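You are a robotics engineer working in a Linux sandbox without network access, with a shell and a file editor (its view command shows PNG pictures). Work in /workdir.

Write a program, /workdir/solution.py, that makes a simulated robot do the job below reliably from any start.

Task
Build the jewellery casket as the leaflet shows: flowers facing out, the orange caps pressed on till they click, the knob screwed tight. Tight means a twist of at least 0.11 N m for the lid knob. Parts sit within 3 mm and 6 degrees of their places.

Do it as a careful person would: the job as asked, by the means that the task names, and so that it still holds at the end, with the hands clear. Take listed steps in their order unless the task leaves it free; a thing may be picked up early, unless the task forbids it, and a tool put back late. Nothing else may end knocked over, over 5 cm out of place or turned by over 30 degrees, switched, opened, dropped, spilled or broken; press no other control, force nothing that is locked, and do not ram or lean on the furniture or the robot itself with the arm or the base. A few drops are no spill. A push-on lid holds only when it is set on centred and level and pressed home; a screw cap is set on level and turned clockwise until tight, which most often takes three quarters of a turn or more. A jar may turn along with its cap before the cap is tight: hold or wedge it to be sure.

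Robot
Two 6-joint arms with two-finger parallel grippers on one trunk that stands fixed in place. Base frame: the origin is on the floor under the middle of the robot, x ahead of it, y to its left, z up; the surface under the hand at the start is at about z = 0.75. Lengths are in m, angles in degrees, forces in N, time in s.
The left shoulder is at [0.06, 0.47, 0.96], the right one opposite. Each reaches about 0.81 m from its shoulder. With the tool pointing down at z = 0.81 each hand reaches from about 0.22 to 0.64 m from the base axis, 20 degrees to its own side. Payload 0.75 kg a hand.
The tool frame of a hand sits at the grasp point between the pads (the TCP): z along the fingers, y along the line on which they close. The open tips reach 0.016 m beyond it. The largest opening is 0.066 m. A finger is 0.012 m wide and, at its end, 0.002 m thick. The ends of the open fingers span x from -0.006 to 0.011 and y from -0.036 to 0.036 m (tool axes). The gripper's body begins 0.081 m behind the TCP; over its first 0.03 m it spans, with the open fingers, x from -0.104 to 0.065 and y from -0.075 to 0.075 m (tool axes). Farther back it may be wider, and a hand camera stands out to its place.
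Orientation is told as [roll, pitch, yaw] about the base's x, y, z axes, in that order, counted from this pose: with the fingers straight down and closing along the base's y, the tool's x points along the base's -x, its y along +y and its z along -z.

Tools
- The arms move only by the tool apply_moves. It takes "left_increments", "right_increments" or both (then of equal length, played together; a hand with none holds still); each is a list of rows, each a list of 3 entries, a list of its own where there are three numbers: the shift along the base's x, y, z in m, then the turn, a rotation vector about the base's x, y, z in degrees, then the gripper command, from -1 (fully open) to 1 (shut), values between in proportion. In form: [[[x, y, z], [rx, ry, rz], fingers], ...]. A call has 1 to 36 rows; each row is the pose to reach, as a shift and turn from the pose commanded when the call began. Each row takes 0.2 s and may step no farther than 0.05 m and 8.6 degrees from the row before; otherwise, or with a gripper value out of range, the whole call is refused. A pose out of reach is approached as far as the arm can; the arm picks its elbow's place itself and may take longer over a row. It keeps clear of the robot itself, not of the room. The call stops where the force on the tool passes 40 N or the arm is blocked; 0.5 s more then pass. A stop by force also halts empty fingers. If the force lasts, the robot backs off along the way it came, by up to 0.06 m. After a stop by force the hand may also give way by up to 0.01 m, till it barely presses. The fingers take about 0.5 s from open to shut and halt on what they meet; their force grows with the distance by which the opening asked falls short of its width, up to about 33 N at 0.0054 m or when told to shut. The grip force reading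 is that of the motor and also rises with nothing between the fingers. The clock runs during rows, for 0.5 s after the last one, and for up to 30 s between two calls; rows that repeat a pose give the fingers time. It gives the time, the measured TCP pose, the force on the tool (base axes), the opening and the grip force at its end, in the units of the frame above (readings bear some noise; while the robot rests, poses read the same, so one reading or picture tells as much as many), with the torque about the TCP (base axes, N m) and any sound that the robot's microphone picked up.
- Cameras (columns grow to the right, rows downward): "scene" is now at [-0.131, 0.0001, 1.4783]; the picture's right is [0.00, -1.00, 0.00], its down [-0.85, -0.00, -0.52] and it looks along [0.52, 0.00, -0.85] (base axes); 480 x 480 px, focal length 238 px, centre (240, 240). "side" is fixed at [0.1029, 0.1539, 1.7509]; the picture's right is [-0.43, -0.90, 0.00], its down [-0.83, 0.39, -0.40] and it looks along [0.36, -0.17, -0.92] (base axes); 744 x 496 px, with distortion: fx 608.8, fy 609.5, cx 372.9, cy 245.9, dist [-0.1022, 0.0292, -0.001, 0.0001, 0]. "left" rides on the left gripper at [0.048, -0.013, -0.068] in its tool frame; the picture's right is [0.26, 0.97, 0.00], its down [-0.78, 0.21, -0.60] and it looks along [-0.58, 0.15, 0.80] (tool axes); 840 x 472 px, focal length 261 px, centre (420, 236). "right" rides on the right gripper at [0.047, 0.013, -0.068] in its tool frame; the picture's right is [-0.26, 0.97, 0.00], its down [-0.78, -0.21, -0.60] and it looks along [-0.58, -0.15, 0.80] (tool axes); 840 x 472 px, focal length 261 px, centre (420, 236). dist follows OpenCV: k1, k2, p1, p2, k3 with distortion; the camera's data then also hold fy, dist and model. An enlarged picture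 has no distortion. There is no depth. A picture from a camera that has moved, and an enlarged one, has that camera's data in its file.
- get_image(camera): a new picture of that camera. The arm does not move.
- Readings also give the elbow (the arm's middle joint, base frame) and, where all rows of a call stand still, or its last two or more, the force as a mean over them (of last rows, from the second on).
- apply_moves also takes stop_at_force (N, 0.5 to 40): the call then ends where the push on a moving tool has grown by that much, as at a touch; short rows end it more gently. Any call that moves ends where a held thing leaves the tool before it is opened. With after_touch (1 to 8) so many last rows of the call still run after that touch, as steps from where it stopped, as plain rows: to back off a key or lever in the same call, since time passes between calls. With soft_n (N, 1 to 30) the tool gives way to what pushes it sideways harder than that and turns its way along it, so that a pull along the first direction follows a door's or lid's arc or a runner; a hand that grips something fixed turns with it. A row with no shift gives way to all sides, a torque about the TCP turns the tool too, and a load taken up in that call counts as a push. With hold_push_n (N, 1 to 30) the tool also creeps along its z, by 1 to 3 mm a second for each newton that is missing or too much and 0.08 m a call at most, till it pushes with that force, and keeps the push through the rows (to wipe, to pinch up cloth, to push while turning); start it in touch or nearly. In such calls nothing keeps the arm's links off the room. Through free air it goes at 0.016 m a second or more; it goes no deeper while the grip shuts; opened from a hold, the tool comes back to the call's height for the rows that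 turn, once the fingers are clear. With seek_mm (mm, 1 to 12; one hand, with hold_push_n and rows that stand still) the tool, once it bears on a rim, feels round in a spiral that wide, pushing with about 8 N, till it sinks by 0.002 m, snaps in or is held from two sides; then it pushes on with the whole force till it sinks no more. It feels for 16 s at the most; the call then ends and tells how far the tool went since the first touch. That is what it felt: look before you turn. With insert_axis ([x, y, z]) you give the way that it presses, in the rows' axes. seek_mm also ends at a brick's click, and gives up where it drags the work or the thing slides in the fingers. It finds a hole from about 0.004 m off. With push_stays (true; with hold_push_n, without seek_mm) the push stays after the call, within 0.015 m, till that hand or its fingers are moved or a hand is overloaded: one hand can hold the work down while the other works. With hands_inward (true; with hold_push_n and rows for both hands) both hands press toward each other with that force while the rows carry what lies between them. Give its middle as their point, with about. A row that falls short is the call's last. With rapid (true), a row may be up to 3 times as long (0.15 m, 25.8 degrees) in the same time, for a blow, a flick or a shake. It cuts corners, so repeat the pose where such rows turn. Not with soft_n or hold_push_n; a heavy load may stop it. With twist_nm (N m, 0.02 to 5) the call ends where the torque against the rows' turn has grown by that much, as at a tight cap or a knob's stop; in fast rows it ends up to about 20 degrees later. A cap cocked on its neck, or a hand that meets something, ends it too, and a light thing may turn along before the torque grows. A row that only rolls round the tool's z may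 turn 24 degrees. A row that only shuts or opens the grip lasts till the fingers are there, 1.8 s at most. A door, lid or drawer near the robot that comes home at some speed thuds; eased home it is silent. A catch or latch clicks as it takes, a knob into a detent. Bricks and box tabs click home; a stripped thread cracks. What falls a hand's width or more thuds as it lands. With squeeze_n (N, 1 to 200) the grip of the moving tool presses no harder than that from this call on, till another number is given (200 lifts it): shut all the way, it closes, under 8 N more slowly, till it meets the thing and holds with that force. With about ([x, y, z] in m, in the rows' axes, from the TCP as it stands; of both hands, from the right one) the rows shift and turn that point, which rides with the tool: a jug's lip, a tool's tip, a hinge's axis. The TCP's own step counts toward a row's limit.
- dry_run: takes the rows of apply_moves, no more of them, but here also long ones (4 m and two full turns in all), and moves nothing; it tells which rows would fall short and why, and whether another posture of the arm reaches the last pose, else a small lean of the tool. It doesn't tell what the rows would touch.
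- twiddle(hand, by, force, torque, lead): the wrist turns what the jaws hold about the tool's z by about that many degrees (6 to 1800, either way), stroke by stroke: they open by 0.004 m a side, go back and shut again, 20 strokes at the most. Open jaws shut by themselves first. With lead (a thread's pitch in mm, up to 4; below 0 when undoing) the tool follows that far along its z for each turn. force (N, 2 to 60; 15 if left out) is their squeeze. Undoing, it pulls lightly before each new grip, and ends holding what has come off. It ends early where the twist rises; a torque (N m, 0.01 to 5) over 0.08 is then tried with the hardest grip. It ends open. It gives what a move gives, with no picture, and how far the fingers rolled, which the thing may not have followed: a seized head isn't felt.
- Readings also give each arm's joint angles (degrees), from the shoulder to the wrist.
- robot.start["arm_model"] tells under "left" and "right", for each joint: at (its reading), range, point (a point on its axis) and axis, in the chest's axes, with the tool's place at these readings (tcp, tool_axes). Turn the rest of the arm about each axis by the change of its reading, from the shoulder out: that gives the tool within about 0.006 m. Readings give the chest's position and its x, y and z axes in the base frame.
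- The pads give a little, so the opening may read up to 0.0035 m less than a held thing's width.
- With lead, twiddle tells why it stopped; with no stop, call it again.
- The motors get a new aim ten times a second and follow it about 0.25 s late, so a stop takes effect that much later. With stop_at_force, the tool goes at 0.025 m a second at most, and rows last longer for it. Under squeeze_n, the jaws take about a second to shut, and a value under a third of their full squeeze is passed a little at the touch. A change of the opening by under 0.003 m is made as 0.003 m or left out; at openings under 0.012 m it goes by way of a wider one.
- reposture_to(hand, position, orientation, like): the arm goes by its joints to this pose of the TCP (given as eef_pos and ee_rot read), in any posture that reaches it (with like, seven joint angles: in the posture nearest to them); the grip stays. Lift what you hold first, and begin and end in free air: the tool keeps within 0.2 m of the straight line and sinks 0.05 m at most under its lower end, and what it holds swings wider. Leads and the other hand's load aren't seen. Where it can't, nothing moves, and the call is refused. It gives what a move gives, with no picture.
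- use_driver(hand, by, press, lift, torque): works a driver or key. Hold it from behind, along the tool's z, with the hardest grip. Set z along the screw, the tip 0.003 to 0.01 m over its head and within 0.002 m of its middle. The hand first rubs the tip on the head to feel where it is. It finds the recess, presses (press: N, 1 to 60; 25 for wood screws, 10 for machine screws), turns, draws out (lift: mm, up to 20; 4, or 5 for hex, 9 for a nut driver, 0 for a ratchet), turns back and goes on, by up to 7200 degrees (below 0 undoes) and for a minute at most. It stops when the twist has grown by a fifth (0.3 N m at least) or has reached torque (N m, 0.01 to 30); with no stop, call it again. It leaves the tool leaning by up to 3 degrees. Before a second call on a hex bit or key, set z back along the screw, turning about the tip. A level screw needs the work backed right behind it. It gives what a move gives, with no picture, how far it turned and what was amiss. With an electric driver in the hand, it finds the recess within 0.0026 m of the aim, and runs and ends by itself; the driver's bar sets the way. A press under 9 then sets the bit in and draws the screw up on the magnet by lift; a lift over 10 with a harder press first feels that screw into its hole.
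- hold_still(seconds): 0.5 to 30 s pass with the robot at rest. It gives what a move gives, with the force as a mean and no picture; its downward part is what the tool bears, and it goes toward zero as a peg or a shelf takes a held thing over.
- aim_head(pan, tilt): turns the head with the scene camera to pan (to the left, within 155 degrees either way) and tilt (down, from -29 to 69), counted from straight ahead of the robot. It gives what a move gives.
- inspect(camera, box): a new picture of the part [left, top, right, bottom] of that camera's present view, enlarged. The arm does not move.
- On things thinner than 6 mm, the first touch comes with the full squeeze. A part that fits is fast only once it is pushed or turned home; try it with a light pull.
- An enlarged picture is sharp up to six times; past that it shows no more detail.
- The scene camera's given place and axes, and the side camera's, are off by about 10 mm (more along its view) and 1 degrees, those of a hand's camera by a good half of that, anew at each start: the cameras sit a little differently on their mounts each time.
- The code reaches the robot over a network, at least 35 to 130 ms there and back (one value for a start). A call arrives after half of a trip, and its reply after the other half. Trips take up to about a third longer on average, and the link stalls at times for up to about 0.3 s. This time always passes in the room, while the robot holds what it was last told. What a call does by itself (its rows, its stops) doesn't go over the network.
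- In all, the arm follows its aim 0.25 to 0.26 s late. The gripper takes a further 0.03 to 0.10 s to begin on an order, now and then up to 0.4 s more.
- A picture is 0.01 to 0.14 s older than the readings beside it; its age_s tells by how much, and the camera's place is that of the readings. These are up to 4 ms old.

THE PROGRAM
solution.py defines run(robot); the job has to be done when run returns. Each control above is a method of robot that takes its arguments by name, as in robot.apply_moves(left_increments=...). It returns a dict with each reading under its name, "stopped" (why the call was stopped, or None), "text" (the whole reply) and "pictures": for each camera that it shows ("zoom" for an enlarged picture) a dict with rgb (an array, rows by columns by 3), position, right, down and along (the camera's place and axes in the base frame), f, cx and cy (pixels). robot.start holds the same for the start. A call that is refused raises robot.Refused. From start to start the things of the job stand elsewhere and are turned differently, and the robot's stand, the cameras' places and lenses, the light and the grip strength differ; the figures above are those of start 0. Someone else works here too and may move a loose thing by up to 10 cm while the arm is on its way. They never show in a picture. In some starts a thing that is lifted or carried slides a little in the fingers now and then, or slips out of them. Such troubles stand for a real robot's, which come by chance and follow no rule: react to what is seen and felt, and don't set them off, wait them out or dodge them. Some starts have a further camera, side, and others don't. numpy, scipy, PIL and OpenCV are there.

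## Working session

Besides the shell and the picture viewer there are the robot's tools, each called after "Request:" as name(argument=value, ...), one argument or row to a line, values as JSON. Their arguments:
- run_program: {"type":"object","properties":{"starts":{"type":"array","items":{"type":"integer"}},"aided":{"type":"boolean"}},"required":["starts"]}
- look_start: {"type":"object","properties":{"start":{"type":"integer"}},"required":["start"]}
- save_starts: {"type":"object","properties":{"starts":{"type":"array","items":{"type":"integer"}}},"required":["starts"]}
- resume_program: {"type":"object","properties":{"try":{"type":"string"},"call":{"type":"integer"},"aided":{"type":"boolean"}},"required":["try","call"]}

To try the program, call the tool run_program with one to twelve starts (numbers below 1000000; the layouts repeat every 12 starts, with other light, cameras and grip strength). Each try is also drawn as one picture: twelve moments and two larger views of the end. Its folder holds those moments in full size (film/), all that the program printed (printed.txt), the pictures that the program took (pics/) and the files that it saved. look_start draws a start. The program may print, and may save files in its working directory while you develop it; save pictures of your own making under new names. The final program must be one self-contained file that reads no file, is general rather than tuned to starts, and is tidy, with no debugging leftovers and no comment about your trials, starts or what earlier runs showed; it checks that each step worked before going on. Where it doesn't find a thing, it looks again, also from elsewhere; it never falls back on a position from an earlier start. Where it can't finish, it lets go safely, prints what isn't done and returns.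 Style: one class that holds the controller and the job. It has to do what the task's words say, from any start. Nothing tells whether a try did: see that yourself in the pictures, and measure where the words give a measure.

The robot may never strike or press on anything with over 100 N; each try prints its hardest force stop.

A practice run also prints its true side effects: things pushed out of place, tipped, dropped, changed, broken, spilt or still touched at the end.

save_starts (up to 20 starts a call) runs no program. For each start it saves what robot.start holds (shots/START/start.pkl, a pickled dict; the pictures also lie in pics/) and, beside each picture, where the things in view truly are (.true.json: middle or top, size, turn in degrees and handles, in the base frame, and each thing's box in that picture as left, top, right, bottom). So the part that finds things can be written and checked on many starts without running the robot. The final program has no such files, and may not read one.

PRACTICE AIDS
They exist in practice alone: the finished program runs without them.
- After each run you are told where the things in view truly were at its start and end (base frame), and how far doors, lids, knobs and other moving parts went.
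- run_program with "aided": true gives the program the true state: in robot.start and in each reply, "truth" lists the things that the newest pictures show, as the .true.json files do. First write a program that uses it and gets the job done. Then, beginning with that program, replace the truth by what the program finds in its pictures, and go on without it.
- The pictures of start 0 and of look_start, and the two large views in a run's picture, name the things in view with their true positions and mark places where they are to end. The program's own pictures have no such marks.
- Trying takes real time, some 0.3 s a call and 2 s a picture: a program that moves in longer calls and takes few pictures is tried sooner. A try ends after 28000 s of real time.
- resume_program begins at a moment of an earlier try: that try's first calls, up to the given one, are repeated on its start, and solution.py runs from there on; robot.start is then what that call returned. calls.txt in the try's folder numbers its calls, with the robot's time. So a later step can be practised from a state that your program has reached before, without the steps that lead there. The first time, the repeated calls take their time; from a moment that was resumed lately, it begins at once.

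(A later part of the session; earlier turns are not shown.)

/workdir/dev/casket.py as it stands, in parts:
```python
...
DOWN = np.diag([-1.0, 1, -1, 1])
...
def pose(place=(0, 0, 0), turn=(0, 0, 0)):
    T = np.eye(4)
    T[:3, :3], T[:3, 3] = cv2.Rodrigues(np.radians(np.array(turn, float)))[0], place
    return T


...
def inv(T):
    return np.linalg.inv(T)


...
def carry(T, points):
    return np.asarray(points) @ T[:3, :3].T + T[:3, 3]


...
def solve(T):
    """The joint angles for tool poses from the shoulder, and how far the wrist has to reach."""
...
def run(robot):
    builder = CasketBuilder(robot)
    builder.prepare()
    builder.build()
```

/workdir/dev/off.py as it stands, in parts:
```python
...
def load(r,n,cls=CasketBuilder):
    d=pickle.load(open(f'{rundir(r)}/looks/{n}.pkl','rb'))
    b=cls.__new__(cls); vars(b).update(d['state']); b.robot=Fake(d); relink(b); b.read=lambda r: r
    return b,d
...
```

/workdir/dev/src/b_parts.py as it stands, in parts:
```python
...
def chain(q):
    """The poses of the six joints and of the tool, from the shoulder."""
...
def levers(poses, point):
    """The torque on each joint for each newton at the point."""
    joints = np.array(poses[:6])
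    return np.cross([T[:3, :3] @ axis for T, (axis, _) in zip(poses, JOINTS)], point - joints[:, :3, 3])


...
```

View /workdir/runs/012_start5/film.png

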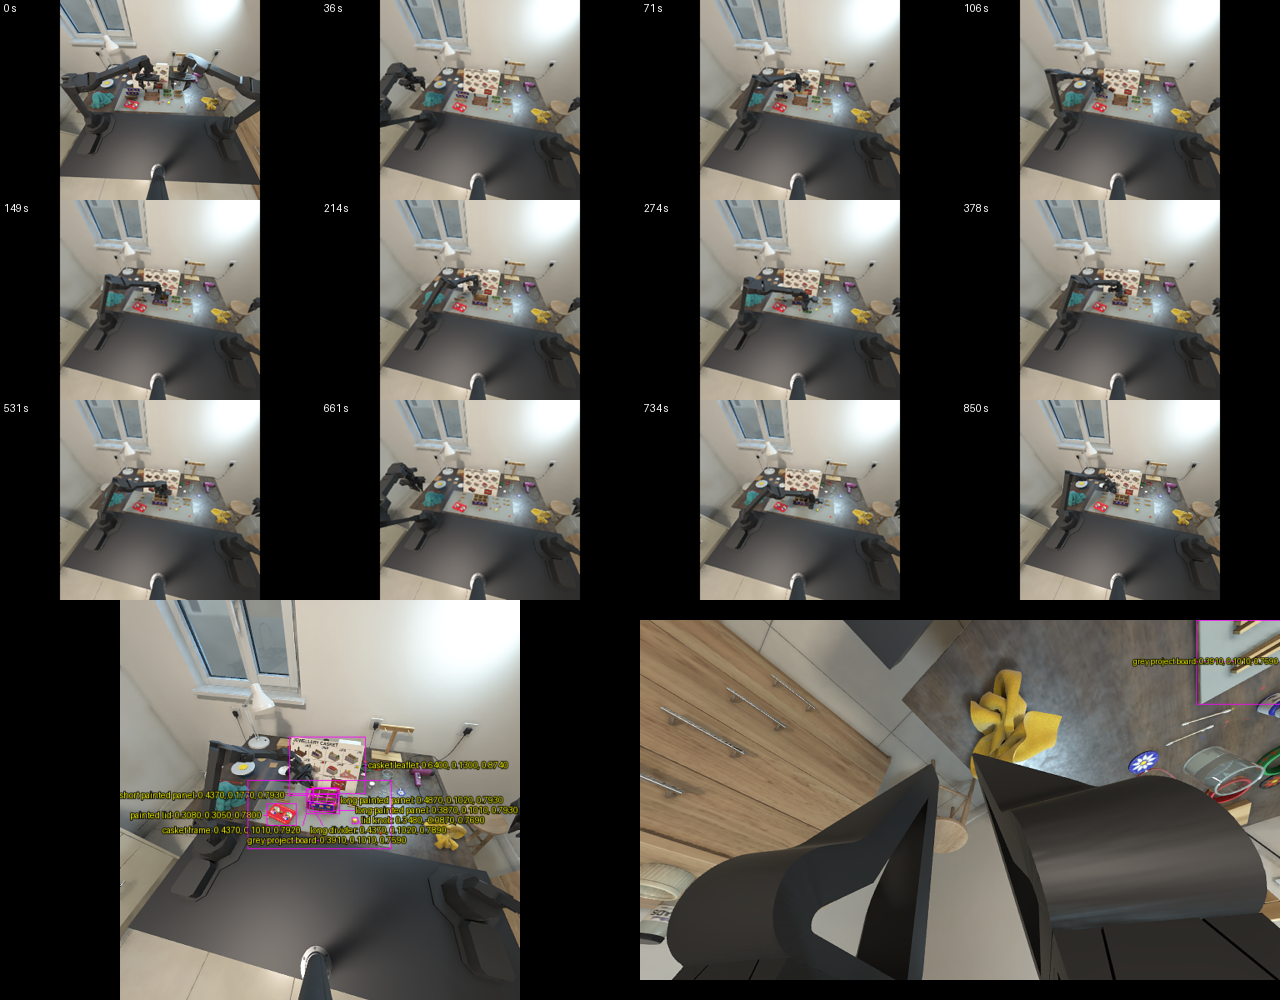

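```bash
cd /workdir/runs/012_start5; awk '$1>=486 && $1<=517' log.txt | cut -c1-230 | sed 's/  */ /g'
```

```text
 486 680.5 play 5 at [-122.52 -13.33 25.97] miss [-0.5 2.02 -2.35] [0.48 0.11 0.07] dq [ 0.01 0.23 0.19 0.12 0.07 -0.11] F [ 0. -0. -3.] gap 14.6
 486 680.5 < pick True
 486 680.5 CHECKPOINT 486
 486 680.5 > press_on left T[ 50. -75. 61. 0. 0. -180.]
 488 689.6 play 39 at [ 53.69 -75.99 93.11] miss [ 1.91 -2.24 2.11] [-0.7 -0.13 0.51] dq [ 0.06 0.05 -0.31 -0.37 -0.38 -0.29] F [-2. 1. 2.] gap 14.6
 488 689.6 > check_load left
 490 690.6 fit1 share 0.88 n 438 d [-0.37 0.37 0.95 0.07 0.01 -0.34] sd [0.15 0.09 0.18 0.07 0.1 0.06]
 490 690.6 fit2 share 0.64 n 74 d [ 0.15 0.08 0.04 -0.01 0.01 0.1 ] sd [0.14 0.12 0.15 0.07 0.1 0.08]
 490 690.6 look left True site [432.46 101.24 760.32 0.59] frame [0.02 0.04 1.54] off [ 1.06 -0.37 0.22 -1.94 1.77 1.91]
 490 690.6 > enlarge view [ 54.42 -75.92 101.03] 19.20
 491 690.6 < enlarge view
 491 690.6 fit1 share 0.72 n 228 d [-0.11 0.3 0.28 1.08 0.11 -0.04] sd [0.23 0.18 0.51 0.75 0.78 1.51]
 491 690.6 > enter left T[ 50. -75. 61. 0. 0. -180.] T[0. 0. 8. 0. 0. 0.] 0.60 {T=T[0. 0. 5. 0. 0. 0.] point=[0. 0. 0.] ways=[[1. 0. 0.],[0. 1. 0.]] pivot=None}
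 492 692.8 play 5 at [ 50.69 -75.32 76.46] miss [-1.32 -1.74 0.46] [-0.4 0.17 0.21] dq [-0.1 -0.11 0.21 -0.4 -0.28 -0.15] F [ 0. -0. 1.] gap 14.6
 492 692.8 > check_load left
 494 693.9 fit1 share 0.84 n 427 d [ 0.08 0.18 0.01 0.02 -0.01 -0.01] sd [0.14 0.08 0.16 0.06 0.1 0.05]
 494 693.9 fit2 share 0.60 n 81 d [ 0.04 0. 0. -0.02 0. 0.05] sd [0.14 0.11 0.14 0.06 0.09 0.08]
 494 693.9 look left True site [432.46 101.25 760.32 0.59] frame [0.05 0.05 1.59] off [ 1.04 -0.36 0.2 -1.94 1.76 1.89]
 494 693.9 > enlarge view [ 50.54 -75.29 85.04] 19.20
 495 693.9 < enlarge view
 495 693.9 fit1 share 0.72 n 228 d [-0.01 0.03 0.1 0.09 0. -0. ] sd [0.24 0.18 0.51 0.74 0.8 1.5 ]
 495 693.9 > line_up left T[ 52.11 -73.54 69. 0. 0. -178.41] [[0. 0. 0.]] 2 0.60
 496 695.4 play 2 at [ 51.67 -74.44 72.56] miss [-0.44 -0.9 -1.01] [-0.24 0.35 0.13] dq [ 0.04 0.21 -0.16 -0.44 0.04 0.02] F [-8. 6. -0.] gap 14.6
 497 696.4 play 2 at [ 52.37 -73.45 71.21] miss [ 0.26 0.08 -0.57] [-0.06 0.11 0.15] dq [ 0.05 0.09 -0.04 -0.1 -0.01 -0.07] F [ 4. -3. 2.] gap 14.6
 497 696.4 > lower left T[ 52.11 -73.54 66. 0. 0. -178.41] {T=T[0. 0. 5. 0. 0. 0.] point=[0. 0. 0.] ways=[[1. 0. 0.],[0. 1. 0.]] pivot=None}
 498 697.5 play 2 at [ 52.35 -73.46 69.16] miss [ 0.24 0.07 -0.05] [ 0.11 -0.03 0.24] dq [-0.04 0.03 -0.07 0.23 0.02 -0.38] F [-3. 3. 1.] gap 14.6
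 499 698.4 play 2 at [ 51.7 -73.71 67.05] miss [-0.41 -0.18 -0.1 ] [-0.15 0.38 0.15] dq [ 0.08 0.09 -0.15 -0.36 0.23 -0.02] F [-4. 5. 1.] gap 14.6
 500 699.4 play 2 at [ 52.83 -73.34 64.28] miss [ 0.72 0.19 -1.42] [-0.09 -0.1 0.26] dq [ 0.03 0.06 0.21 0.02 -0.43 -0.16] F [ 4. -4. 0.] gap 14.6
 500 699.4 < lower True
 500 699.4 > check_load left
 502 700.4 fit1 share 0.82 n 419 d [ 0.27 0.18 0.01 0.03 -0.05 -0.05] sd [0.16 0.08 0.16 0.06 0.1 0.06]
 502 700.4 fit2 share 0.50 n 67 d [ 0.25 -0.1 0.03 -0. -0.01 -0.14] sd [0.19 0.11 0.15 0.06 0.1 0.11]
 502 700.4 look left True site [432.46 101.24 760.32 0.59] frame [ 0.24 -0.04 1.47] off [ 1.04 -0.36 0.21 -1.98 1.77 1.83]
 502 700.4 > enlarge view [ 52.56 -73.41 73.13] 19.20
 503 700.4 < enlarge view
 503 700.4 fit1 share 0.69 n 219 d [-0.01 0.01 0.03 0.03 -0. 0.02] sd [0.25 0.18 0.52 0.75 0.82 1.5 ]
 503 700.4 > press left T[ 52.57 -73.44 64.15 0.05 -0.22 -178.07] 4
 504 702.4 play 4 at [ 51.89 -73.23 63.8 ] miss [-0.68 0.21 -0.35] [ 0.25 -0.12 -0.13] dq [-0.12 -0.05 0.11 0.31 0.01 -0.09] F [-2. 1. 1.] gap 14.6
 504 702.4 > press left T[ 52.57 -73.44 63.8 0.05 -0.22 -178.07] 8
 505 703.8 play 4 at [ 51.68 -73.05 63.38] miss [-0.89 0.39 -0.43] [ 0.47 -0.14 -0.3 ] dq [-0.16 0. -0.03 0.5 0.23 -0.08] F [ 1. -6. 2.] gap 14.6
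 505 703.8 > press left T[ 52.57 -73.44 63.38 0.05 -0.22 -178.07] 12
 506 705.1 SOUND heard: snap
 506 705.1 play 4 at [ 50.83 -72.48 61.64] miss [-1.74 0.96 -1.74] [ 1.04 -0.56 -0.37] dq [-0.44 -0.09 0.3 1.37 -0. -0.53] F [ 3. -8. 9.] gap 14.6
 506 705.1 > press left T[ 52.57 -73.44 61.64 0.05 -0.22 -178.07] 16
 507 706.5 play 4 at [ 50.73 -70.8 58. ] miss [-1.84 2.64 -3.64] [ 1.62 -0.48 -0.85] dq [-0.4 0.17 0.04 1.69 0.53 -0.2 ] F [ 4. -8. 15.] gap 14.6
 507 706.5 > press left T[ 52.57 -73.44 58. 0.05 -0.22 -178.07] 20
 508 707.9 play 4 at [ 50.81 -69.94 56.53] miss [-1.76 3.5 -1.47] [ 2.03 -0.85 -1.37] dq [-0.48 -0.07 -0.02 2.24 0.87 0. ] F [ 4. -9. 22.] gap 14.6
 508 707.9 > press left T[ 52.57 -73.44 56.53 0.05 -0.22 -178.07] 24
 509 709.2 play 4 at [ 50.89 -69.61 56.21] miss [-1.68 3.83 -0.32] [ 2.51 -1.4 -1.62] dq [-0.69 -0.25 0.03 3.09 0.89 -0.26] F [ 8. -14. 28.] gap 14.6
 509 709.2 > press left T[ 52.57 -73.44 56.21 0.05 -0.22 -178.07] 28
 510 710.6 play 4 at [ 51. -69.41 56.03] miss [-1.57 4.03 -0.19] [ 2.93 -1.78 -1.85] dq [-0.86 -0.25 -0.05 3.74 0.97 -0.42] F [ 3. -10. 29.] gap 14.6
 510 710.6 > press left T[ 52.57 -73.44 56.03 0.05 -0.22 -178.07] 32
 511 711.8 STOPPED apply_moves stopped in row 4 (left hand): the force on the tool passed its limit at 40 N (the readings are from after the stop); the commanded pose is now the measured one
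 512 712.6 play 4 at [ 50.88 -69.24 56.29] miss [-1.69 4.2 0.26] [ 3.11 -2.13 -2.31] dq [-0.94 -0.39 0.11 4.02 0.87 -0.1 ] F [-0. -0. 2.] gap 14.6
 512 712.6 > press left T[ 52.57 -73.44 56.29 0.05 -0.22 -178.07] 0
 513 714.0 play 4 at [ 53.31 -70.6 57.1 ] miss [0.74 2.84 0.82] [ 0.45 -0.15 -0.37] dq [ 0.15 -0.2 0.12 0.37 0.35 0.35] F [-6. 9. 5.] gap 14.6
 513 714.0 > release left T[ 50. -75. 61. 0. 0. -180.]
 515 716.9 play 6 at [ 50.78 -67.73 116.19] miss [-1.7 -0.02 -5.93] [ 0.31 0.61 -0.39] dq [-0.02 0.59 -0.06 -0.32 0.21 0.43] F [ 0. -0. -3.] gap 29.8
 515 716.9 > seated left cap
 517 718.0 fit1 share 0.82 n 555 d [-0.99 0.07 -0.21 -0. 0.23 0.08] sd [0.11 0.1 0.13 0.05 0.08 0.04]
 517 718.0 fit2 share 0.50 n 81 d [-0.01 -0.28 0.1 -0. 0. -0.07] sd [0.11 0.11 0.12 0.05 0.07 0.06]
 517 718.0 look left True site [432.48 101.24 760.31 0.59] frame [ 0.24 -0.28 1.39] off [ 1.02 -0.4 0.23 -1.84 1.63 1.89]
 517 718.0 fit3 share 0.61 n 33 d [-0.2 0.18 1.43 0.37 1.26 0. ] sd [0.25 0.21 1.09 0.92 1.23 0.4 ]
 517 718.0 < seated True
 517 718.0 > best_leg cap T[50. 75. 61. 0. 0. 0.]
 517 718.0 < best_leg {thing=cap arm=left grip=T[ 0. -0.89 22.36 122.05 122.05 -10.68] to=T[48.41 75.91 61. -0. 0. 16.39] drop=0 cost=0.35 seat=T[50. 75. 61. -0. 0. 15.]}
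 517 718.0 > best_leg cap T[-50. 75. 61. 0. 0. 0.]
 517 718.0 < best_leg {thing=cap arm=left grip=T[ 0. -0.89 22.36 122.05 122.05 -10.68] to=T[-51.56 73.48 61. -0. 0. 16.39] drop=0 cost=0.34 seat=T[-50. 75. 61. -0. 0. 15.]}
 517 718.0 > best_leg cap T[-50. -75. 61. 0. 0. 0.]
 517 718.0 < best_leg {thing=cap arm=left grip=T[ 0. -0.89 22.36 122.05 122.05 -10.68] to=T[-47.92 -76.48 61. -0. 0. 16.39] drop=0 cost=0.39 seat=T[-50. -75. 61. -0. 0. 15.]}
 517 718.0 CHECKPOINT 517
 517 718.0 > fit_part cap T[-50. -75. 61. 0. 0. 0.]
 517 718.0 > best_leg cap T[-50. -75. 61. 0. 0. 0.]
 517 718.0 < best_leg {thing=cap arm=left grip=T[ 0. -0.89 22.36 122.05 122.05 -10.68] to=T[-47.92 -76.48 61. -0. 0. 16.39] drop=0 cost=0.39 seat=T[-50. -75. 61. -0. 0. 15.]}
 517 718.0 CHECKPOINT 517
 517 718.0 > pick {thing=cap arm=left grip=T[ 0. -0.89 22.36 122.05 122.05 -10.68] to=T[-47.92 -76.48 61. -0. 0. 16.39] drop=0 cost=0.39 seat=T[-50. -75. 61. -0. 0. 15.]}
```

```bash
cd /workdir/runs/012_start5; awk '$1>=577 && $1<=613' log.txt | cut -c1-200 | sed 's/  */ /g' | grep -v "> lower\|> sway"; python3 - <<'E'
import pickle
f=open('calls.pkl','rb')
while True:
    try: n,name,kw,r=pickle.load(f)
    except EOFError: break
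    if n in(506,511): print(n,name,r['text'][:900], [k for k in r])
E
```

```text
 577 794.9 play 5 at [ -38.25 -223.18 26.12] miss [-0.05 1.25 -4.06] [ 0.69 0.01 -0.14] dq [-0.01 0.47 -0.3 -0.06 0.36 0.46] F [ 2. -6. -4.] gap 14.3
 577 794.9 < pick True
 577 794.9 CHECKPOINT 577
 577 794.9 > press_on left T[ 50. 75. 61. -0. -0. -75.]
 579 808.1 play 60 at [47.25 70.3 93.04] miss [-1.44 -5.44 2.04] [-1.51 0.89 0.64] dq [-0.08 0.18 0.12 -1.92 0.19 0.16] F [-2. 0. 2.] gap 14.3
 579 808.1 > check_load left
 581 809.2 fit1 share 0.79 n 557 d [-0.98 -1.83 1.97 -0.34 -0.21 -0.67] sd [0.1 0.08 0.16 0.07 0.09 0.04]
 581 809.2 fit2 share 0.56 n 109 d [-0.02 -0.02 -0. 0.03 0.03 -0.05] sd [0.1 0.09 0.14 0.06 0.09 0.07]
 581 809.2 look left True site [432.65 101.41 759.98 0.57] frame [ 0.34 -0.37 1.21] off [ 1.02 -0.12 -0.21 -1.85 2.2 1.83]
 581 809.2 > enlarge view [ 47.74 72.47 100.12] 19.20
 582 809.2 < enlarge view
 582 809.2 fit1 share 0.70 n 217 d [ 0. -0.05 0.08 -0.27 0.05 -0.12] sd [0.26 0.24 0.52 0.81 0.95 1.69]
 582 809.2 > enter left T[ 50. 75. 61. -0. -0. -75.] T[0. 0. 8. 0. 0. 0.] 0.60 {T=T[0. 0. 5. 0. 0. 0.] point=[0. 0. 0.] ways=[[1. 0. 0.],[0. 1. 0.]] pivot=None}
 583 811.4 play 5 at [48.52 72.48 78.66] miss [-0.23 -3.19 2.66] [-0.92 0.47 0.44] dq [-0.02 0.01 -0.06 -1.1 0.24 -0.02] F [ 1. -0. 1.] gap 14.3
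 583 811.4 > check_load left
 585 812.5 fit1 share 0.75 n 517 d [ 0.17 0.06 -0.13 0.03 -0.04 -0.05] sd [0.1 0.08 0.16 0.06 0.09 0.04]
 585 812.5 fit2 share 0.57 n 106 d [ 0.01 0.02 -0.02 0.02 0.01 -0.01] sd [0.1 0.09 0.14 0.06 0.09 0.07]
 585 812.5 look left True site [432.68 101.45 760.02 0.57] frame [ 0.36 -0.36 1.21] off [ 1.04 -0.16 -0.12 -1.93 2.18 1.87]
 585 812.5 > enlarge view [48.09 72.67 87.33] 19.20
 586 812.5 < enlarge view
 586 812.5 fit1 share 0.74 n 230 d [-0.05 -0.02 -0. -0.1 0.13 -0.08] sd [0.26 0.22 0.52 0.78 0.94 1.68]
 586 812.5 > line_up left T[ 48.76 75.68 69. -0. -0. -73.79] [[0. 0. 0.]] 2 0.60
 587 814.2 play 3 at [48.68 72.98 77.35] miss [-0.08 -2.7 2.68] [-0.75 0.28 0.27] dq [-0.03 -0.05 -0.08 -0.85 0.22 0.02] F [ 4. -1. -0.] gap 14.3
 588 815.1 play 2 at [48.38 73.93 74.9 ] miss [-0.38 -1.75 0.72] [-0.54 0.31 0.22] dq [-0. 0.08 0.01 -0.68 0.12 0.1 ] F [-1. -0. 2.] gap 14.3
 589 816.1 play 2 at [48.38 74.16 74.67] miss [-0.38 -1.52 1.72] [-0.46 0.21 0.08] dq [-0.01 -0.04 -0.04 -0.5 0.23 0.05] F [-3. 1. 1.] gap 14.3
 590 817.1 play 2 at [48.54 74.6 73.79] miss [-0.22 -1.08 0.96] [-0.31 -0.06 -0.02] dq [-0.03 -0.07 0.08 -0.36 -0.01 0.25] F [-1. -0. 0.] gap 14.3
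 591 818.0 play 2 at [48.43 74.69 72.8 ] miss [-0.32 -0.99 0.4 ] [-0.3 0.02 0.02] dq [-0.02 -0.01 0.09 -0.37 -0.03 0.23] F [-6. 2. 1.] gap 14.3
 592 819.0 play 2 at [48.59 74.94 72.88] miss [-0.17 -0.74 0.98] [-0.2 -0.01 -0.18] dq [-0.02 -0. -0.11 -0.14 0.2 0.16] F [-2. 1. 0.] gap 14.3
 593 820.0 play 2 at [48.6 75.39 72.41] miss [-0.16 -0.28 0.47] [-0.02 -0.12 -0.22] dq [-0.04 -0.03 -0.05 0.05 0.07 0.14] F [-2. 1. 1.] gap 14.3
 594 820.9 play 2 at [49.89 71.76 72.8 ] miss [ 1.13 -3.92 2.39] [-1.23 0.45 0.93] dq [ 0.04 0.11 -0.02 -1.61 -0.08 0.04] F [ 1. -0. 3.] gap 14.3
 595 823.7 play 11 at [49.67 75.32 73.06] miss [ 0.92 -0.36 2.26] [-0.23 -0.16 0.04] dq [ 0.05 -0.16 -0.11 -0.15 0.1 0.04] F [ 3. -0. -2.] gap 14.3
 596 826.5 play 11 at [45.26 73.59 69.58] miss [-3.5 -2.09 -1.48] [-0.29 0.57 -0.31] dq [-0.2 0.18 0.23 -0.45 0.28 0.24] F [-2. 0. 5.] gap 14.3
 597 827.6 play 3 at [48.03 74.08 69.72] miss [-0.73 -1.59 2.13] [-0.29 0.09 -0.13] dq [-0.1 -0.13 -0.08 -0.23 0.27 -0.01] F [-7. 1. 3.] gap 14.3
 598 830.4 play 11 at [48.43 72.17 69.2 ] miss [-0.33 -3.5 1.48] [-0.86 0.29 0.31] dq [-0.09 0.09 -0. -1.09 0.05 0.22] F [ 4. -2. 9.] gap 14.3
 599 833.3 play 11 at [48.28 72.09 69.51] miss [-0.47 -3.59 2.31] [-0.62 -0.01 -0.2 ] dq [-0.21 0.01 -0.21 -0.62 0.22 0.26] F [-2. -1. 3.] gap 14.3
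 600 836.1 play 11 at [44.38 72.11 67.05] miss [-4.38 -3.57 -0.46] [-0.21 0.47 -0.54] dq [-0.44 0.05 0.18 -0.29 0.3 0.1 ] F [-1. -2. 2.] gap 14.3
 601 837.2 play 3 at [45.07 71.39 66.83] miss [-3.69 -4.29 1.13] [-0.3 0.08 -0.72] dq [-0.5 -0.1 0.1 -0.28 0.24 0.29] F [-7. -0. 4.] gap 14.3
 602 840.0 play 11 at [44.94 70.45 66.06] miss [-3.82 -5.23 0.36] [-0.47 0.69 -0.56] dq [-0.48 0.29 -0.28 -0.5 0.65 -0.05] F [-9. -1. 3.] gap 14.3
 602 840.0 < lower True
 602 840.0 > check_load left
 604 841.1 fit1 share 0.45 n 310 d [-0.07 1.94 -1.93 0.27 -0.11 -0.17] sd [0.12 0.09 0.15 0.06 0.09 0.05]
 604 841.1 fit2 share 0.41 n 79 d [ 0.09 0.06 0.02 -0. 0.01 -0.25] sd [0.13 0.1 0.14 0.06 0.09 0.09]
 604 841.1 look left True site [432.68 101.48 760.05 0.57] frame [ 0.42 -0.34 0.99] off [ 0.97 -0.25 -0.15 -2.25 2.22 1.75]
 604 841.1 > enlarge view [45.13 69.12 76.42] 19.20
 605 841.1 < enlarge view
 605 841.1 fit1 share 0.65 n 204 d [-0.09 -0.12 0.16 -0.27 1.26 -0.38] sd [0.28 0.24 0.54 0.82 1. 1.69]
 605 841.1 > press left T[ 44.88 69.08 67.58 -0.43 1.41 -74.6 ] 4
 606 843.1 play 4 at [43.04 71.13 64.84] miss [-1.85 2.06 -2.74] [ 0.78 -0.18 -0.79] dq [-0.11 0.05 0.09 0.98 0.07 0.13] F [-3. 0. 1.] gap 14.3
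 606 843.1 > press left T[ 44.88 69.08 64.84 -0.43 1.41 -74.6 ] 8
 607 844.5 play 4 at [43.38 70.98 62.72] miss [-1.51 1.9 -2.12] [ 0.91 -0.89 -1.27] dq [-0.23 -0.15 0.16 1.26 -0.2 0.6 ] F [-3. -2. 15.] gap 14.3
 607 844.5 > press left T[ 44.88 69.08 62.72 -0.43 1.41 -74.6 ] 12
 608 845.8 play 4 at [43.57 71.43 62.19] miss [-1.31 2.35 -0.53] [ 2.01 -1.84 -2.49] dq [-0.63 -0.43 -0.37 3.01 -0.05 0.27] F [-3. -5. 22.] gap 14.3
 608 845.8 > press left T[ 44.88 69.08 62.19 -0.43 1.41 -74.6 ] 16
 609 847.2 play 4 at [43.62 71.89 61.78] miss [-1.26 2.82 -0.4 ] [ 2.68 -2.81 -3.34] dq [-0.9 -0.7 -0.36 3.99 -0.37 0.57] F [ 5. -11. 30.] gap 14.3
 609 847.2 > press left T[ 44.88 69.08 61.78 -0.43 1.41 -74.6 ] 20
 610 848.5 play 4 at [43.57 72.53 61.32] miss [-1.31 3.45 -0.46] [ 3.78 -4.01 -4.35] dq [-1.35 -1.06 -0.34 5.51 -0.87 0.59] F [ 8. -14. 33.] gap 14.3
 610 848.5 > press left T[ 44.88 69.08 61.32 -0.43 1.41 -74.6 ] 24
 611 849.6 STOPPED apply_moves stopped in row 3 (left hand): the force on the tool passed its limit at 44 N (the readings are from after the stop); the commanded pose is now the measured one
 612 850.3 play 4 at [42.99 71.46 62.09] miss [-1.9 2.38 0.77] [ 4.01 -4.55 -4.96] dq [-1.63 -1.29 -0.37 5.96 -0.95 0.75] F [ 0. 1. -0.] gap 14.3
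 612 850.3 > press left T[ 44.88 69.08 62.09 -0.43 1.41 -74.6 ] 28
 612 850.3 REFUSED apply_moves row 1 steps farther than a row can; nothing moved
 612 850.3 Traceback (most recent call last):
 612 850.3 CHECKPOINT 612
506 apply_moves clock: 705.1
left_eef_pos: [0.4819, 0.0282, 0.84]
left_ee_rot: [-2.6, 20.7, 106.7]
left_ft_force: [3.1, -7.5, 9.2]
left_moment: [-0.29, -0.06, 0.04]
left_finger_gap: 0.0146
left_grasp_force: 33.4
left_joint angles: [43.8, 47.0, 0.0, 61.4, 9.8, 52.6, 146.2]
left_elbow: [0.248, 0.29, 1.1209]
right_eef_pos: [0.2326, -0.5537, 1.0441]
right_ee_rot: [-1.0, -5.0, -19.6]
right_ft_force: [-0.4, -0.4, -0.1]
right_moment: [-0.01, -0.03, 0.03]
right_finger_gap: 0.0189
right_grasp_force: 0.1
right_joint angles: [-25.3, -35.5, 0.0, 124.7, -0.6, 85.7, -5.6]
right_elbow: [-0.054, -0.4159, 1.2391]
left joints allow a turn about the tool's z of: [320.0, -30.0]
chest position: [-0.0001, -0.0002, 0.9598]
chest axes: [[1.0, 0.0, 0.0001], [0.0, 1.0, 0.0002], [-0.0001, -0.0002, 1.0]]
head pan, tilt: [11.1, 52.0]
heard: snap ['stopped', 'text', 'clock', 'left_eef_pos', 'left_ee_rot', 'left_ft_force', 'left_moment', 'left_finger_gap', 'left_grasp_force', 'left_joint angles', 'left_elbow', 'right_eef_pos', 'right_ee_rot', 'right_ft_force', 'right_moment', 'right_finger_gap', 'right_grasp_force', 'right_joint angles', 'right_elbow', "left joints allow a turn about the tool's z of", 'chest position', 'chest axes', 'head pan, tilt', 'heard', 'truth']
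511 apply_moves clock: 711.8
left_eef_pos: [0.4816, 0.0307, 0.8351]
left_ee_rot: [-4.8, 19.1, 103.9]
left_ft_force: [-0.2, -0.1, 2.2]
left_moment: [0.23, 0.0, 0.07]
left_finger_gap: 0.0146
left_grasp_force: 33.1
left_joint angles: [44.3, 47.2, 0.0, 61.6, 7.3, 52.6, 145.5]
left_elbow: [0.2459, 0.2879, 1.1201]
right_eef_pos: [0.2327, -0.5536, 1.0441]
right_ee_rot: [-1.0, -5.0, -19.6]
right_ft_force: [0.5, -0.3, -0.2]
right_moment: [0.01, 0.0, 0.03]
right_finger_gap: 0.0189
right_grasp_force: 0.0
right_joint angles: [-25.3, -35.5, 0.0, 124.7, -0.6, 85.7, -5.6]
right_elbow: [-0.054, -0.4159, 1.2391]
left joints allow a turn about the tool's z of: [320.0, -30.0]
chest position: [-0.0001, 0.0001, 0.9598]
chest axes: [[1.0, 0.0001, 0.0001], [-0.0001, 1.0, 0.0], [-0.0001, 0.0, 1.0]]
head pan, tilt: [11.1, 52.0]
stops so far: 1, the hardest at 40 N
stopped in row 4 (left hand): the force on the tool passed its l ['stopped', 'text', 'clock', 'left_eef_pos', 'left_ee_rot', 'left_ft_force', 'left_moment', 'left_finger_gap', 'left_grasp_force', 'left_joint angles', 'left_elbow', 'right_eef_pos', 'right_ee_rot', 'right_ft_force', 'right_moment', 'right_finger_gap', 'right_grasp_force', 'right_joint angles', 'right_elbow', "left joints allow a turn about the tool's z of", 'chest position', 'chest axes', 'head pan, tilt', 'stops so far', 'stopped in row 4 (left hand)', 'truth']
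```

```bash
cd /workdir/dev
cat > jdata.py <<'E'
"""commanded vs read joint angles from calls.pkl"""
import glob,pickle,sys
from casket import *
def calls(run):
    f=open(run+'/calls.pkl','rb')
    while True:
        try: yield pickle.load(f)
        except EOFError: return
def qread(r,name,sh):
    turn=Rotation.from_euler('xyz',r[name+'_ee_rot'],degrees=True).as_rotvec(degrees=True)
    return solve(inv(sh)@pose(np.array(r[name+'_eef_pos'])*1000,turn)@DOWN)[0]
def data(run):
    out=[]; aim={}; last={}
    sh={'left':pose((60,470,960)),'right':pose((60,-470,960))}
    for n,name,kw,r in calls(run):
        if name=='reposture_to':
            h=kw['hand']; aim[h]=pose(np.array(kw['position'])*1000,Rotation.from_euler('xyz',kw['orientation'],degrees=True).as_rotvec(degrees=True))@DOWN
        if name=='apply_moves':
            h='left' if 'left_increments' in kw else 'right'
            if h in aim:
                Ts=[]
                for s,t,g in kw[h+'_increments']:
                    T=pose(turn=t)@aim[h]; T[:3,3]=aim[h][:3,3]+np.array(s)*1000; Ts.append(T)
                path=solve(inv(sh[h])@np.array([aim[h]]+Ts))[0]; aim[h]=Ts[-1]
                out.append(Bag(n=n,hand=h,path=path,q0=last.get(h),q=qread(r,h,sh[h]),gap=r[h+'_finger_gap'],F=np.array(r[h+'_ft_force']),stopped=r['stopped'],run=run[14:],after=None))
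        if name=='hold_still' and out and out[-1].n==n-1: out[-1].after=qread(r,out[-1].hand,sh[out[-1].hand])
        if 'left_eef_pos' in r:
            for h in sh: last[h]=qread(r,h,sh[h])
    return out
if __name__=='__main__':
    np.set_printoptions(precision=2,suppress=True,linewidth=200)
    for d in data(glob.glob(f'/workdir/runs/{sys.argv[1]}*')[0]):
        if int(sys.argv[2])<=d.n<=int(sys.argv[3]): print(d.n,'cmd',d.path[-1].round(1),'dcmd',d.path[-1]-d.path[0],'dq',d.q-d.q0,'q-c',d.q-d.path[-1])
E
python3 jdata.py 012_start5 577 598
```

```text
577 cmd [-68.6  55.7  52.3  38.9  39.6 117.7] dcmd [-0.02 -4.36  0.23 -1.77  2.63  2.65] dq [-0.01 -2.52  0.05 -1.92  2.46  2.92] q-c [-0.01  3.29 -0.09 -0.38  0.25  0.25]
578 cmd [-38.3  28.2  73.1 -13.8  53.1  -3. ] dcmd [  30.3   -27.52   20.79  -52.73   13.56 -120.71] dq [  30.05  -28.09   20.85  -51.89   13.17 -120.89] q-c [-0.26  2.72 -0.03  0.46 -0.14  0.07]
579 cmd [-20.   34.5  86.  -45.6  61.7 -76.2] dcmd [ 18.23   6.33  12.86 -31.76   8.54 -73.24] dq [ 18.3    3.89  13.12 -31.96   8.38 -73.32] q-c [-0.19  0.28  0.23  0.26 -0.3  -0.01]
583 cmd [-20.5  35.9  86.3 -45.6  60.  -74. ] dcmd [-0.41  1.35  0.38 -0.01 -1.62  2.25] dq [-0.12  1.19  0.3  -0.1  -1.41  2.04] q-c [ 0.11  0.18  0.08  0.2   0.02 -0.22]
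587 cmd [-20.4  35.1  86.5 -45.5  59.6 -73.6] dcmd [ 0.11 -0.83  0.16  0.05 -0.39  0.31] dq [-0.01 -0.01  0.13  0.09 -0.38  0.33] q-c [-0.01  1.05  0.03  0.25  0.09 -0.19]
588 cmd [-20.4  36.   86.6 -45.4  59.5 -73.8] dcmd [-0.01  0.97  0.05  0.18 -0.13 -0.19] dq [ 0.03  0.18  0.11  0.14 -0.14  0.13] q-c [0.03 0.26 0.09 0.22 0.08 0.13]
589 cmd [-20.3  35.2  86.2 -45.2  59.3 -73.7] dcmd [ 0.03 -0.8  -0.41  0.14 -0.16  0.13] dq [-0.01  0.01 -0.02  0.12 -0.    0.08] q-c [-0.01  1.07  0.49  0.2   0.24  0.08]
590 cmd [-20.3  35.2  86.6 -45.   59.2 -73.6] dcmd [-0.01  0.01  0.45  0.19 -0.1   0.09] dq [-0.02 -0.02  0.12  0.13 -0.25  0.22] q-c [-0.02  1.04  0.16  0.14  0.09  0.22]
591 cmd [-20.4  36.2  85.9 -44.9  59.5 -73.5] dcmd [-0.02  0.98 -0.67  0.12  0.24  0.12] dq [ 0.01  0.11  0.03 -0.04 -0.05  0.03] q-c [ 0.01  0.17  0.86 -0.02 -0.2   0.12]
592 cmd [-20.4  35.3  85.9 -44.8  59.4 -73.5] dcmd [ 0.01 -0.9   0.01  0.12 -0.05 -0.04] dq [ 0.01  0.06 -0.19  0.2   0.18 -0.02] q-c [0.01 1.12 0.66 0.06 0.03 0.14]
593 cmd [-20.4  35.4  86.6 -44.7  59.2 -73.6] dcmd [ 0.01  0.06  0.68  0.06 -0.26 -0.07] dq [-0.02 -0.03  0.06  0.19 -0.13 -0.02] q-c [-0.02  1.03  0.04  0.2   0.16  0.19]
594 cmd [-20.2  36.4  86.7 -46.6  59.  -73.4] dcmd [ 0.16  1.05  0.06 -1.87 -0.17  0.19] dq [ 0.08  0.3   0.07 -1.74 -0.29  0.06] q-c [-0.1   0.28  0.04  0.33  0.04  0.06]
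595 cmd [-20.2  34.   86.2 -44.8  59.  -73.5] dcmd [ 0.   -2.42 -0.46  1.79  0.04 -0.13] dq [ 0.02 -0.3  -0.1   1.47  0.22 -0.04] q-c [-0.09  2.39  0.4   0.01  0.22  0.16]
596 cmd [-20.2  36.4  86.7 -44.8  59.1 -73.2] dcmd [-0.    2.35  0.44  0.01  0.02  0.31] dq [-0.26  0.31  0.33 -0.28  0.2   0.17] q-c [-0.34  0.35  0.29 -0.28  0.4   0.02]
597 cmd [-20.2  36.7  86.1 -45.   58.8 -72.9] dcmd [ 0.    0.37 -0.61 -0.18 -0.31  0.36] dq [ 0.1   0.06 -0.21  0.03 -0.32  0.13] q-c [-0.24  0.05  0.68 -0.07  0.39 -0.21]
598 cmd [-20.2  36.7  86.8 -45.   58.8 -73.1] dcmd [ 0.   -0.01  0.7   0.01  0.01 -0.21] dq [ 0.    0.2   0.07 -0.85 -0.22  0.21] q-c [-0.24  0.26  0.06 -0.93  0.16  0.21]
```

```bash
cd /workdir/dev; cat > jfit.py <<'E'
from jdata import *
np.set_printoptions(precision=3,suppress=True,linewidth=200)
runs=[r for k in sys.argv[1].split(',') for r in sorted(glob.glob(f'/workdir/runs/{k}*'))]
D=[d for r in runs for d in data(r) if d.q0 is not None and not d.stopped]
def feats(q):
    P=chain(q); cols=[]
    for joint in (1,2,3,4,5):
        for pt in ((0,0,0),(100,0,0),(0,100,0),(0,0,100)):
            t=np.zeros(6); t[:joint+1]=-levers(P,carry(P[joint],pt))[:joint+1,2]; cols.append(t/STIFFNESS)
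    return np.array(cols).T
def side(d,j):
    p=d.path[:,j]; 
    # last monotone stretch
    k=len(p)-1
    while k>0 and abs(p[k]-p[-1])<[.6,2.2,.9,.6,.7,.7][j]: k-=1
    if abs(p[k]-p[-1])<[.6,2.2,.9,.6,.7,.7][j]: return 0
    s=np.sign(p[-1]-p[k]); 
    if (s*(p[k:]-p[-1])).max()>0.1: return 0
    return s
D=[d for d in D if np.abs(d.path[-1]-d.path[0]).max()>3]
for j in range(6):
    S=[d for d in D if side(d,j)]
    y=np.array([d.q[j]-d.path[-1][j] for d in S]); s=np.array([side(d,j) for d in S]); g=np.array([sag(d.q)[j] for d in S])
    print('joint',j,len(S),'now rms',np.std(y-g+FRICTION[j]*s),'mean',np.mean(y-g+FRICTION[j]*s))
    def reg(A,name):
        w=np.ones(len(y))
        for _ in range(8):
            c=np.linalg.lstsq(A*w[:,None],y*w,rcond=1e-6)[0]; r=y-A@c; w=1/np.sqrt(1+(r/(2*1.48*np.median(abs(r))))**2)
        print('  ',name,c if len(c)<9 else c[:3],'rms %.3f mad %.3f'%(r.std(),1.48*np.median(abs(r)))); return r
    one=np.ones(len(y))
    reg(np.c_[one,-s],'1,s')
    reg(np.c_[one,-s,g],'1,s,g')
    r=reg(np.c_[one,-s,g,-s*abs(g)],'1,s,g,s|g|')
    F=np.array([feats(d.q)[j] for d in S])
    r=reg(np.c_[one,-s,-s*abs(g),F],'full')
    key=[d.run+d.hand[0] for d in S]
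    print('    by run',{k:(round(np.median(r[[x==k for x in key]]),2),round(np.median((r*-s)[[x==k for x in key]]),2)) for k in sorted(set(key))}.__repr__().replace('np.float64',''))
E
python3 jfit.py 010,011,012
```

```text
joint 0 118 now rms 0.1624969940161644 mean 0.006945208659055773
   1,s [-0.001  0.141] rms 0.159 mad 0.093
   1,s,g [-0.001  0.141  0.   ] rms 0.159 mad 0.093
   1,s,g,s|g| [-0.001  0.141  0.     0.   ] rms 0.159 mad 0.093
   full [-0.001  0.141  0.   ] rms 0.159 mad 0.093
    by run {'010_start5l': ((-0.05), (-0.01)), '010_start5r': ((0.2), (0.13)), '010_start7l': ((0.02), (-0.06)), '010_start7r': ((0.08), (0.13)), '011_start2l': ((-0.01), (-0.04)), '011_start2r': ((-0.03), (0.03)), '011_start9l': ((-0.04), (0.05)), '011_start9r': ((-0.05), (0.03)), '012_start5l': ((0.01), (-0.02)), '012_start5r': ((-0.03), (0.03)), '012_start7l': ((-0.01), (-0.01)), '012_start7r': ((-0.03), (0.03))}
joint 1 200 now rms 0.41700836201100794 mean 0.22250224640780206
   1,s [1.368 1.146] rms 0.609 mad 0.303
   1,s,g [-0.448  1.187  1.746] rms 0.337 mad 0.199
   1,s,g,s|g| [0.12  0.526 1.231 0.632] rms 0.317 mad 0.173
   full [0.207 0.696 0.467] rms 0.309 mad 0.165
    by run {'010_start5l': ((0.07), (-0.01)), '010_start5r': ((-0.01), (-0.08)), '010_start7l': ((-0.05), (0.06)), '010_start7r': ((0.1), (-0.1)), '011_start2l': ((0.06), (-0.06)), '011_start2r': ((-0.02), (0.08)), '011_start9l': ((0.03), (-0.0)), '011_start9r': ((0.02), (0.01)), '012_start5l': ((-0.02), (-0.03)), '012_start5r': ((-0.07), (-0.11)), '012_start7l': ((-0.01), (0.1)), '012_start7r': ((0.08), (-0.18))}
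joint 2 199 now rms 0.30552140072961803 mean -0.15846453227402324
   1,s [0.349 0.362] rms 0.299 mad 0.247
   1,s,g [0.075 0.365 0.5  ] rms 0.296 mad 0.240
   1,s,g,s|g| [0.067 0.063 0.521 0.552] rms 0.294 mad 0.233
   full [-1.47   0.187  0.274] rms 0.287 mad 0.225
    by run {'010_start5l': ((-0.02), (-0.06)), '010_start5r': ((-0.02), (0.09)), '010_start7l': ((-0.05), (-0.12)), '010_start7r': ((0.04), (-0.06)), '011_start2l': ((-0.01), (0.07)), '011_start2r': ((-0.01), (-0.03)), '011_start9l': ((0.03), (0.03)), '011_start9r': ((-0.1), (0.06)), '012_start5l': ((0.01), (-0.09)), '012_start5r': ((0.01), (0.06)), '012_start7l': ((0.0), (0.02)), '012_start7r': ((0.11), (0.08))}
joint 3 142 now rms 0.5513903126349186 mean -0.03177883106454461
   1,s [0.017 0.1  ] rms 0.187 mad 0.175
   1,s,g [0.01  0.087 0.097] rms 0.176 mad 0.145
   1,s,g,s|g| [0.012 0.068 0.089 0.047] rms 0.176 mad 0.142
   full [-0.147  0.062  0.071] rms 0.171 mad 0.137
    by run {'010_start5l': ((0.0), (-0.01)), '010_start5r': ((-0.21), (0.04)), '010_start7l': ((0.02), (-0.02)), '010_start7r': ((-0.07), (-0.0)), '011_start2l': ((0.04), (-0.09)), '011_start2r': ((-0.02), (0.02)), '011_start9l': ((-0.03), (-0.03)), '011_start9r': ((0.02), (0.01)), '012_start5l': ((0.03), (0.02)), '012_start5r': ((-0.08), (0.04)), '012_start7l': ((0.02), (-0.03)), '012_start7r': ((-0.14), (-0.15))}
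joint 4 206 now rms 0.27761216456775917 mean -0.05937642975468656
   1,s [-0.021  0.224] rms 0.247 mad 0.222
   1,s,g [-0.031  0.216  0.264] rms 0.244 mad 0.217
   1,s,g,s|g| [-0.035  0.236  0.288 -0.136] rms 0.243 mad 0.211
   full [-0.107  0.238 -0.128] rms 0.242 mad 0.212
    by run {'010_start5l': ((-0.01), (-0.12)), '010_start5r': ((0.08), (0.02)), '010_start7l': ((0.09), (-0.05)), '010_start7r': ((-0.09), (0.15)), '011_start2l': ((0.03), (0.01)), '011_start2r': ((-0.02), (-0.02)), '011_start9l': ((0.04), (0.04)), '011_start9r': ((0.02), (0.03)), '012_start5l': ((0.01), (-0.02)), '012_start5r': ((0.02), (-0.04)), '012_start7l': ((-0.09), (0.08)), '012_start7r': ((-0.07), (0.15))}
joint 5 155 now rms 0.25302499093011743 mean 0.016510500801789504
   1,s [0.021 0.148] rms 0.231 mad 0.241
   1,s,g [ 0.023  0.142 -2.265] rms 0.229 mad 0.252
   1,s,g,s|g| [ 0.023  0.142 -2.237  0.051] rms 0.229 mad 0.251
   full [ 0.026  0.143 -0.05 ] rms 0.229 mad 0.252
    by run {'010_start5l': ((-0.12), (-0.1)), '010_start5r': ((0.11), (-0.06)), '010_start7l': ((-0.08), (0.07)), '010_start7r': ((-0.05), (0.17)), '011_start2l': ((0.15), (0.04)), '011_start2r': ((-0.07), (0.13)), '011_start9l': ((-0.13), (-0.11)), '011_start9r': ((-0.01), (0.06)), '012_start5l': ((0.01), (-0.13)), '012_start5r': ((0.02), (-0.03)), '012_start7l': ((0.07), (0.03)), '012_start7r': ((0.2), (0.12))}
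```

```bash
cd /workdir/dev; sed -i "s/F=np.array(r\[h+'_ft_force'\]),/F=np.array(r[h+'_ft_force']),M=np.array(r[h+'_moment']),/" jdata.py; cat > jk.py <<'E'
from jdata import *
np.set_printoptions(precision=2,suppress=True,linewidth=200)
def tau(d):
    P=chain(d.q); ax=np.array([T[:3,:3]@a for T,(a,_) in zip(P,JOINTS)])
    return -(levers(P,P[6][:3,3])@d.F/1000+ax@d.M)
D=data('/workdir/runs/012_start5')
for d in D:
    if 503<d.n<511 or 549<d.n<558 or 605<d.n<611: print(d.n,'F',d.F,'c-q',d.path[-1]-d.q,'tau',tau(d),'q',d.q.round(0))
A=[d for r in ('010_start5','010_start7','012_start5','012_start7') for d in data('/workdir/runs/'+r) if not d.stopped]
T=np.array([tau(d) for d in A]); E=np.array([d.path[-1]-d.q for d in A]); G=np.array([sag(d.q) for d in A])
for j in range(6):
    M=np.c_[np.ones(len(A)),T[:,j],G[:,j]]; c=np.linalg.lstsq(M,E[:,j],rcond=None)[0]
    print(j,'c-q = %.3f + %.3f tau + %.3f sag'%tuple(c),'rms %.3f'%(E[:,j]-M@c).std(),'kp %.0f'%(57.3/c[1]),'tau sd %.2f'%T[:,j].std())
E
python3 jk.py
```

```text
504 F [-2.5  1.   0.8] c-q [ 0.12 -0.65 -0.34  0.12  0.2   0.09] tau [ 0.69  0.36 -0.26  0.14 -0.28 -0.04] q [ -43.   47.   61.  -11.   53. -146.]
505 F [ 1.3 -5.6  2.5] c-q [ 0.27 -0.25  0.27  0.66  0.18  0.08] tau [1.8  2.09 2.21 0.71 0.97 0.03] q [ -44.   47.   61.  -11.   53. -146.]
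506 F [ 3.1 -7.5  9.2] c-q [0.55 0.42 0.67 0.63 0.81 0.52] tau [1.75 6.75 5.56 0.98 2.15 0.06] q [ -44.   47.   61.  -10.   53. -146.]
507 F [ 4.2 -7.9 14.7] c-q [0.51 1.48 0.92 1.14 0.67 0.19] tau [ 1.44 10.05  7.57  1.04  2.5   0.08] q [ -44.   47.   61.   -9.   53. -146.]
508 F [ 3.6 -8.7 21.7] c-q [ 0.59  2.25  1.71  1.42  0.71 -0.02] tau [ 2.01 14.42 10.13  1.41  3.03  0.13] q [ -44.   47.   61.   -9.   53. -146.]
509 F [  8.  -14.4  28.4] c-q [0.8  2.96 2.01 1.39 1.09 0.24] tau [ 2.51 19.41 14.52  1.67  4.81  0.09] q [ -44.   47.   62.   -8.   53. -146.]
510 F [  3.1 -10.4  29.3] c-q [0.97 3.49 1.96 1.57 1.39 0.4 ] tau [ 2.95 19.35 13.22  1.75  3.86  0.12] q [ -44.   47.   62.   -8.   53. -146.]
550 F [-1.3  0.9  2.6] c-q [-0.02 -0.8  -0.1  -0.03 -0.16 -0.01] tau [ 0.29  1.24  0.33  0.11 -0.28  0.01] q [-54.  43.  65.  -1.  65.  18.]
551 F [ 3.2 -4.2  7.1] c-q [ 0.01 -0.33  0.03  0.14  0.13  0.12] tau [-0.11  4.4   3.56  0.01  1.04  0.03] q [-54.  43.  65.  -1.  64.  18.]
552 F [-3.8  4.9  7.1] c-q [ 0.05  0.16  0.05  0.21 -0.01  0.07] tau [ 0.11  3.38  0.51  0.1  -0.92  0.02] q [-54.  43.  65.  -1.  64.  18.]
553 F [-2.8  4.  14. ] c-q [ 0.14  1.01  0.62  0.38 -0.02 -0.17] tau [-0.09  7.35  2.98  0.07 -0.51  0.06] q [-54.  44.  65.  -1.  64.  18.]
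554 F [ 3.9 -7.9 11.9] c-q [0.26 0.14 0.62 0.21 0.49 0.1 ] tau [0.73 7.69 6.25 0.37 2.01 0.08] q [-54.  44.  66.  -1.  63.  18.]
555 F [-0.1 -1.9 22.1] c-q [0.25 2.7  0.66 0.31 0.72 0.04] tau [ 0.68 12.62  7.35  0.21  0.95 -0.02] q [-54.  44.  66.  -1.  63.  18.]
556 F [-3.5  2.1 27.5] c-q [ 0.29  3.21  1.12  0.36  0.11 -0.09] tau [ 0.85 14.94  7.39  0.31 -0.    0.05] q [-54.  44.  66.  -0.  63.  18.]
557 F [ 0.6 -4.5 37.7] c-q [0.36 3.74 1.35 0.35 0.3  0.08] tau [ 1.12 21.3  12.55  0.26  1.5   0.05] q [-54.  44.  66.  -0.  63.  18.]
606 F [-3.   0.   1.2] c-q [ 0.11 -0.69 -0.32  0.12 -0.19 -0.14] tau [ 0.82  0.34 -0.51  0.09 -0.53 -0.02] q [-21.  37.  87. -44.  59. -73.]
607 F [-3.1 -2.2 15.3] c-q [ 0.37  0.82 -0.09  1.89 -0.49 -0.4 ] tau [ 1.88  7.24  3.3   1.93 -1.33 -0.01] q [-21.  38.  87. -44.  59. -72.]
608 F [-2.8 -4.9 22.1] c-q [ 0.77  1.53  0.41  2.67 -0.68 -0.39] tau [ 2.85 10.92  5.68  3.12 -1.33 -0.01] q [-21.  37.  86. -43.  59. -72.]
609 F [  4.7 -10.7  30.2] c-q [ 1.05  2.22  1.36  4.23 -0.65 -0.68] tau [ 3.17 16.11 10.88  4.87 -0.09 -0.04] q [-22.  37.  86. -42.  58. -72.]
610 F [  7.7 -14.5  33.1] c-q [ 1.49  3.02  1.61  5.24 -0.17 -0.71] tau [ 3.86 18.2  13.23  5.71  0.66 -0.05] q [-22.  37.  86. -40.  58. -72.]
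0 c-q = 0.013 + 0.188 tau + 0.000 sag rms 0.141 kp 305 tau sd 0.48
1 c-q = -0.649 + 0.247 tau + -0.172 sag rms 0.698 kp 232 tau sd 2.16
2 c-q = -0.184 + 0.151 tau + -0.157 sag rms 0.315 kp 379 tau sd 1.89
3 c-q = -0.027 + 0.846 tau + -0.087 sag rms 0.199 kp 68 tau sd 0.36
4 c-q = -0.063 + 0.067 tau + -0.146 sag rms 0.305 kp 859 tau sd 0.89
5 c-q = 0.003 + 1.014 tau + 1.625 sag rms 0.213 kp 57 tau sd 0.03
```

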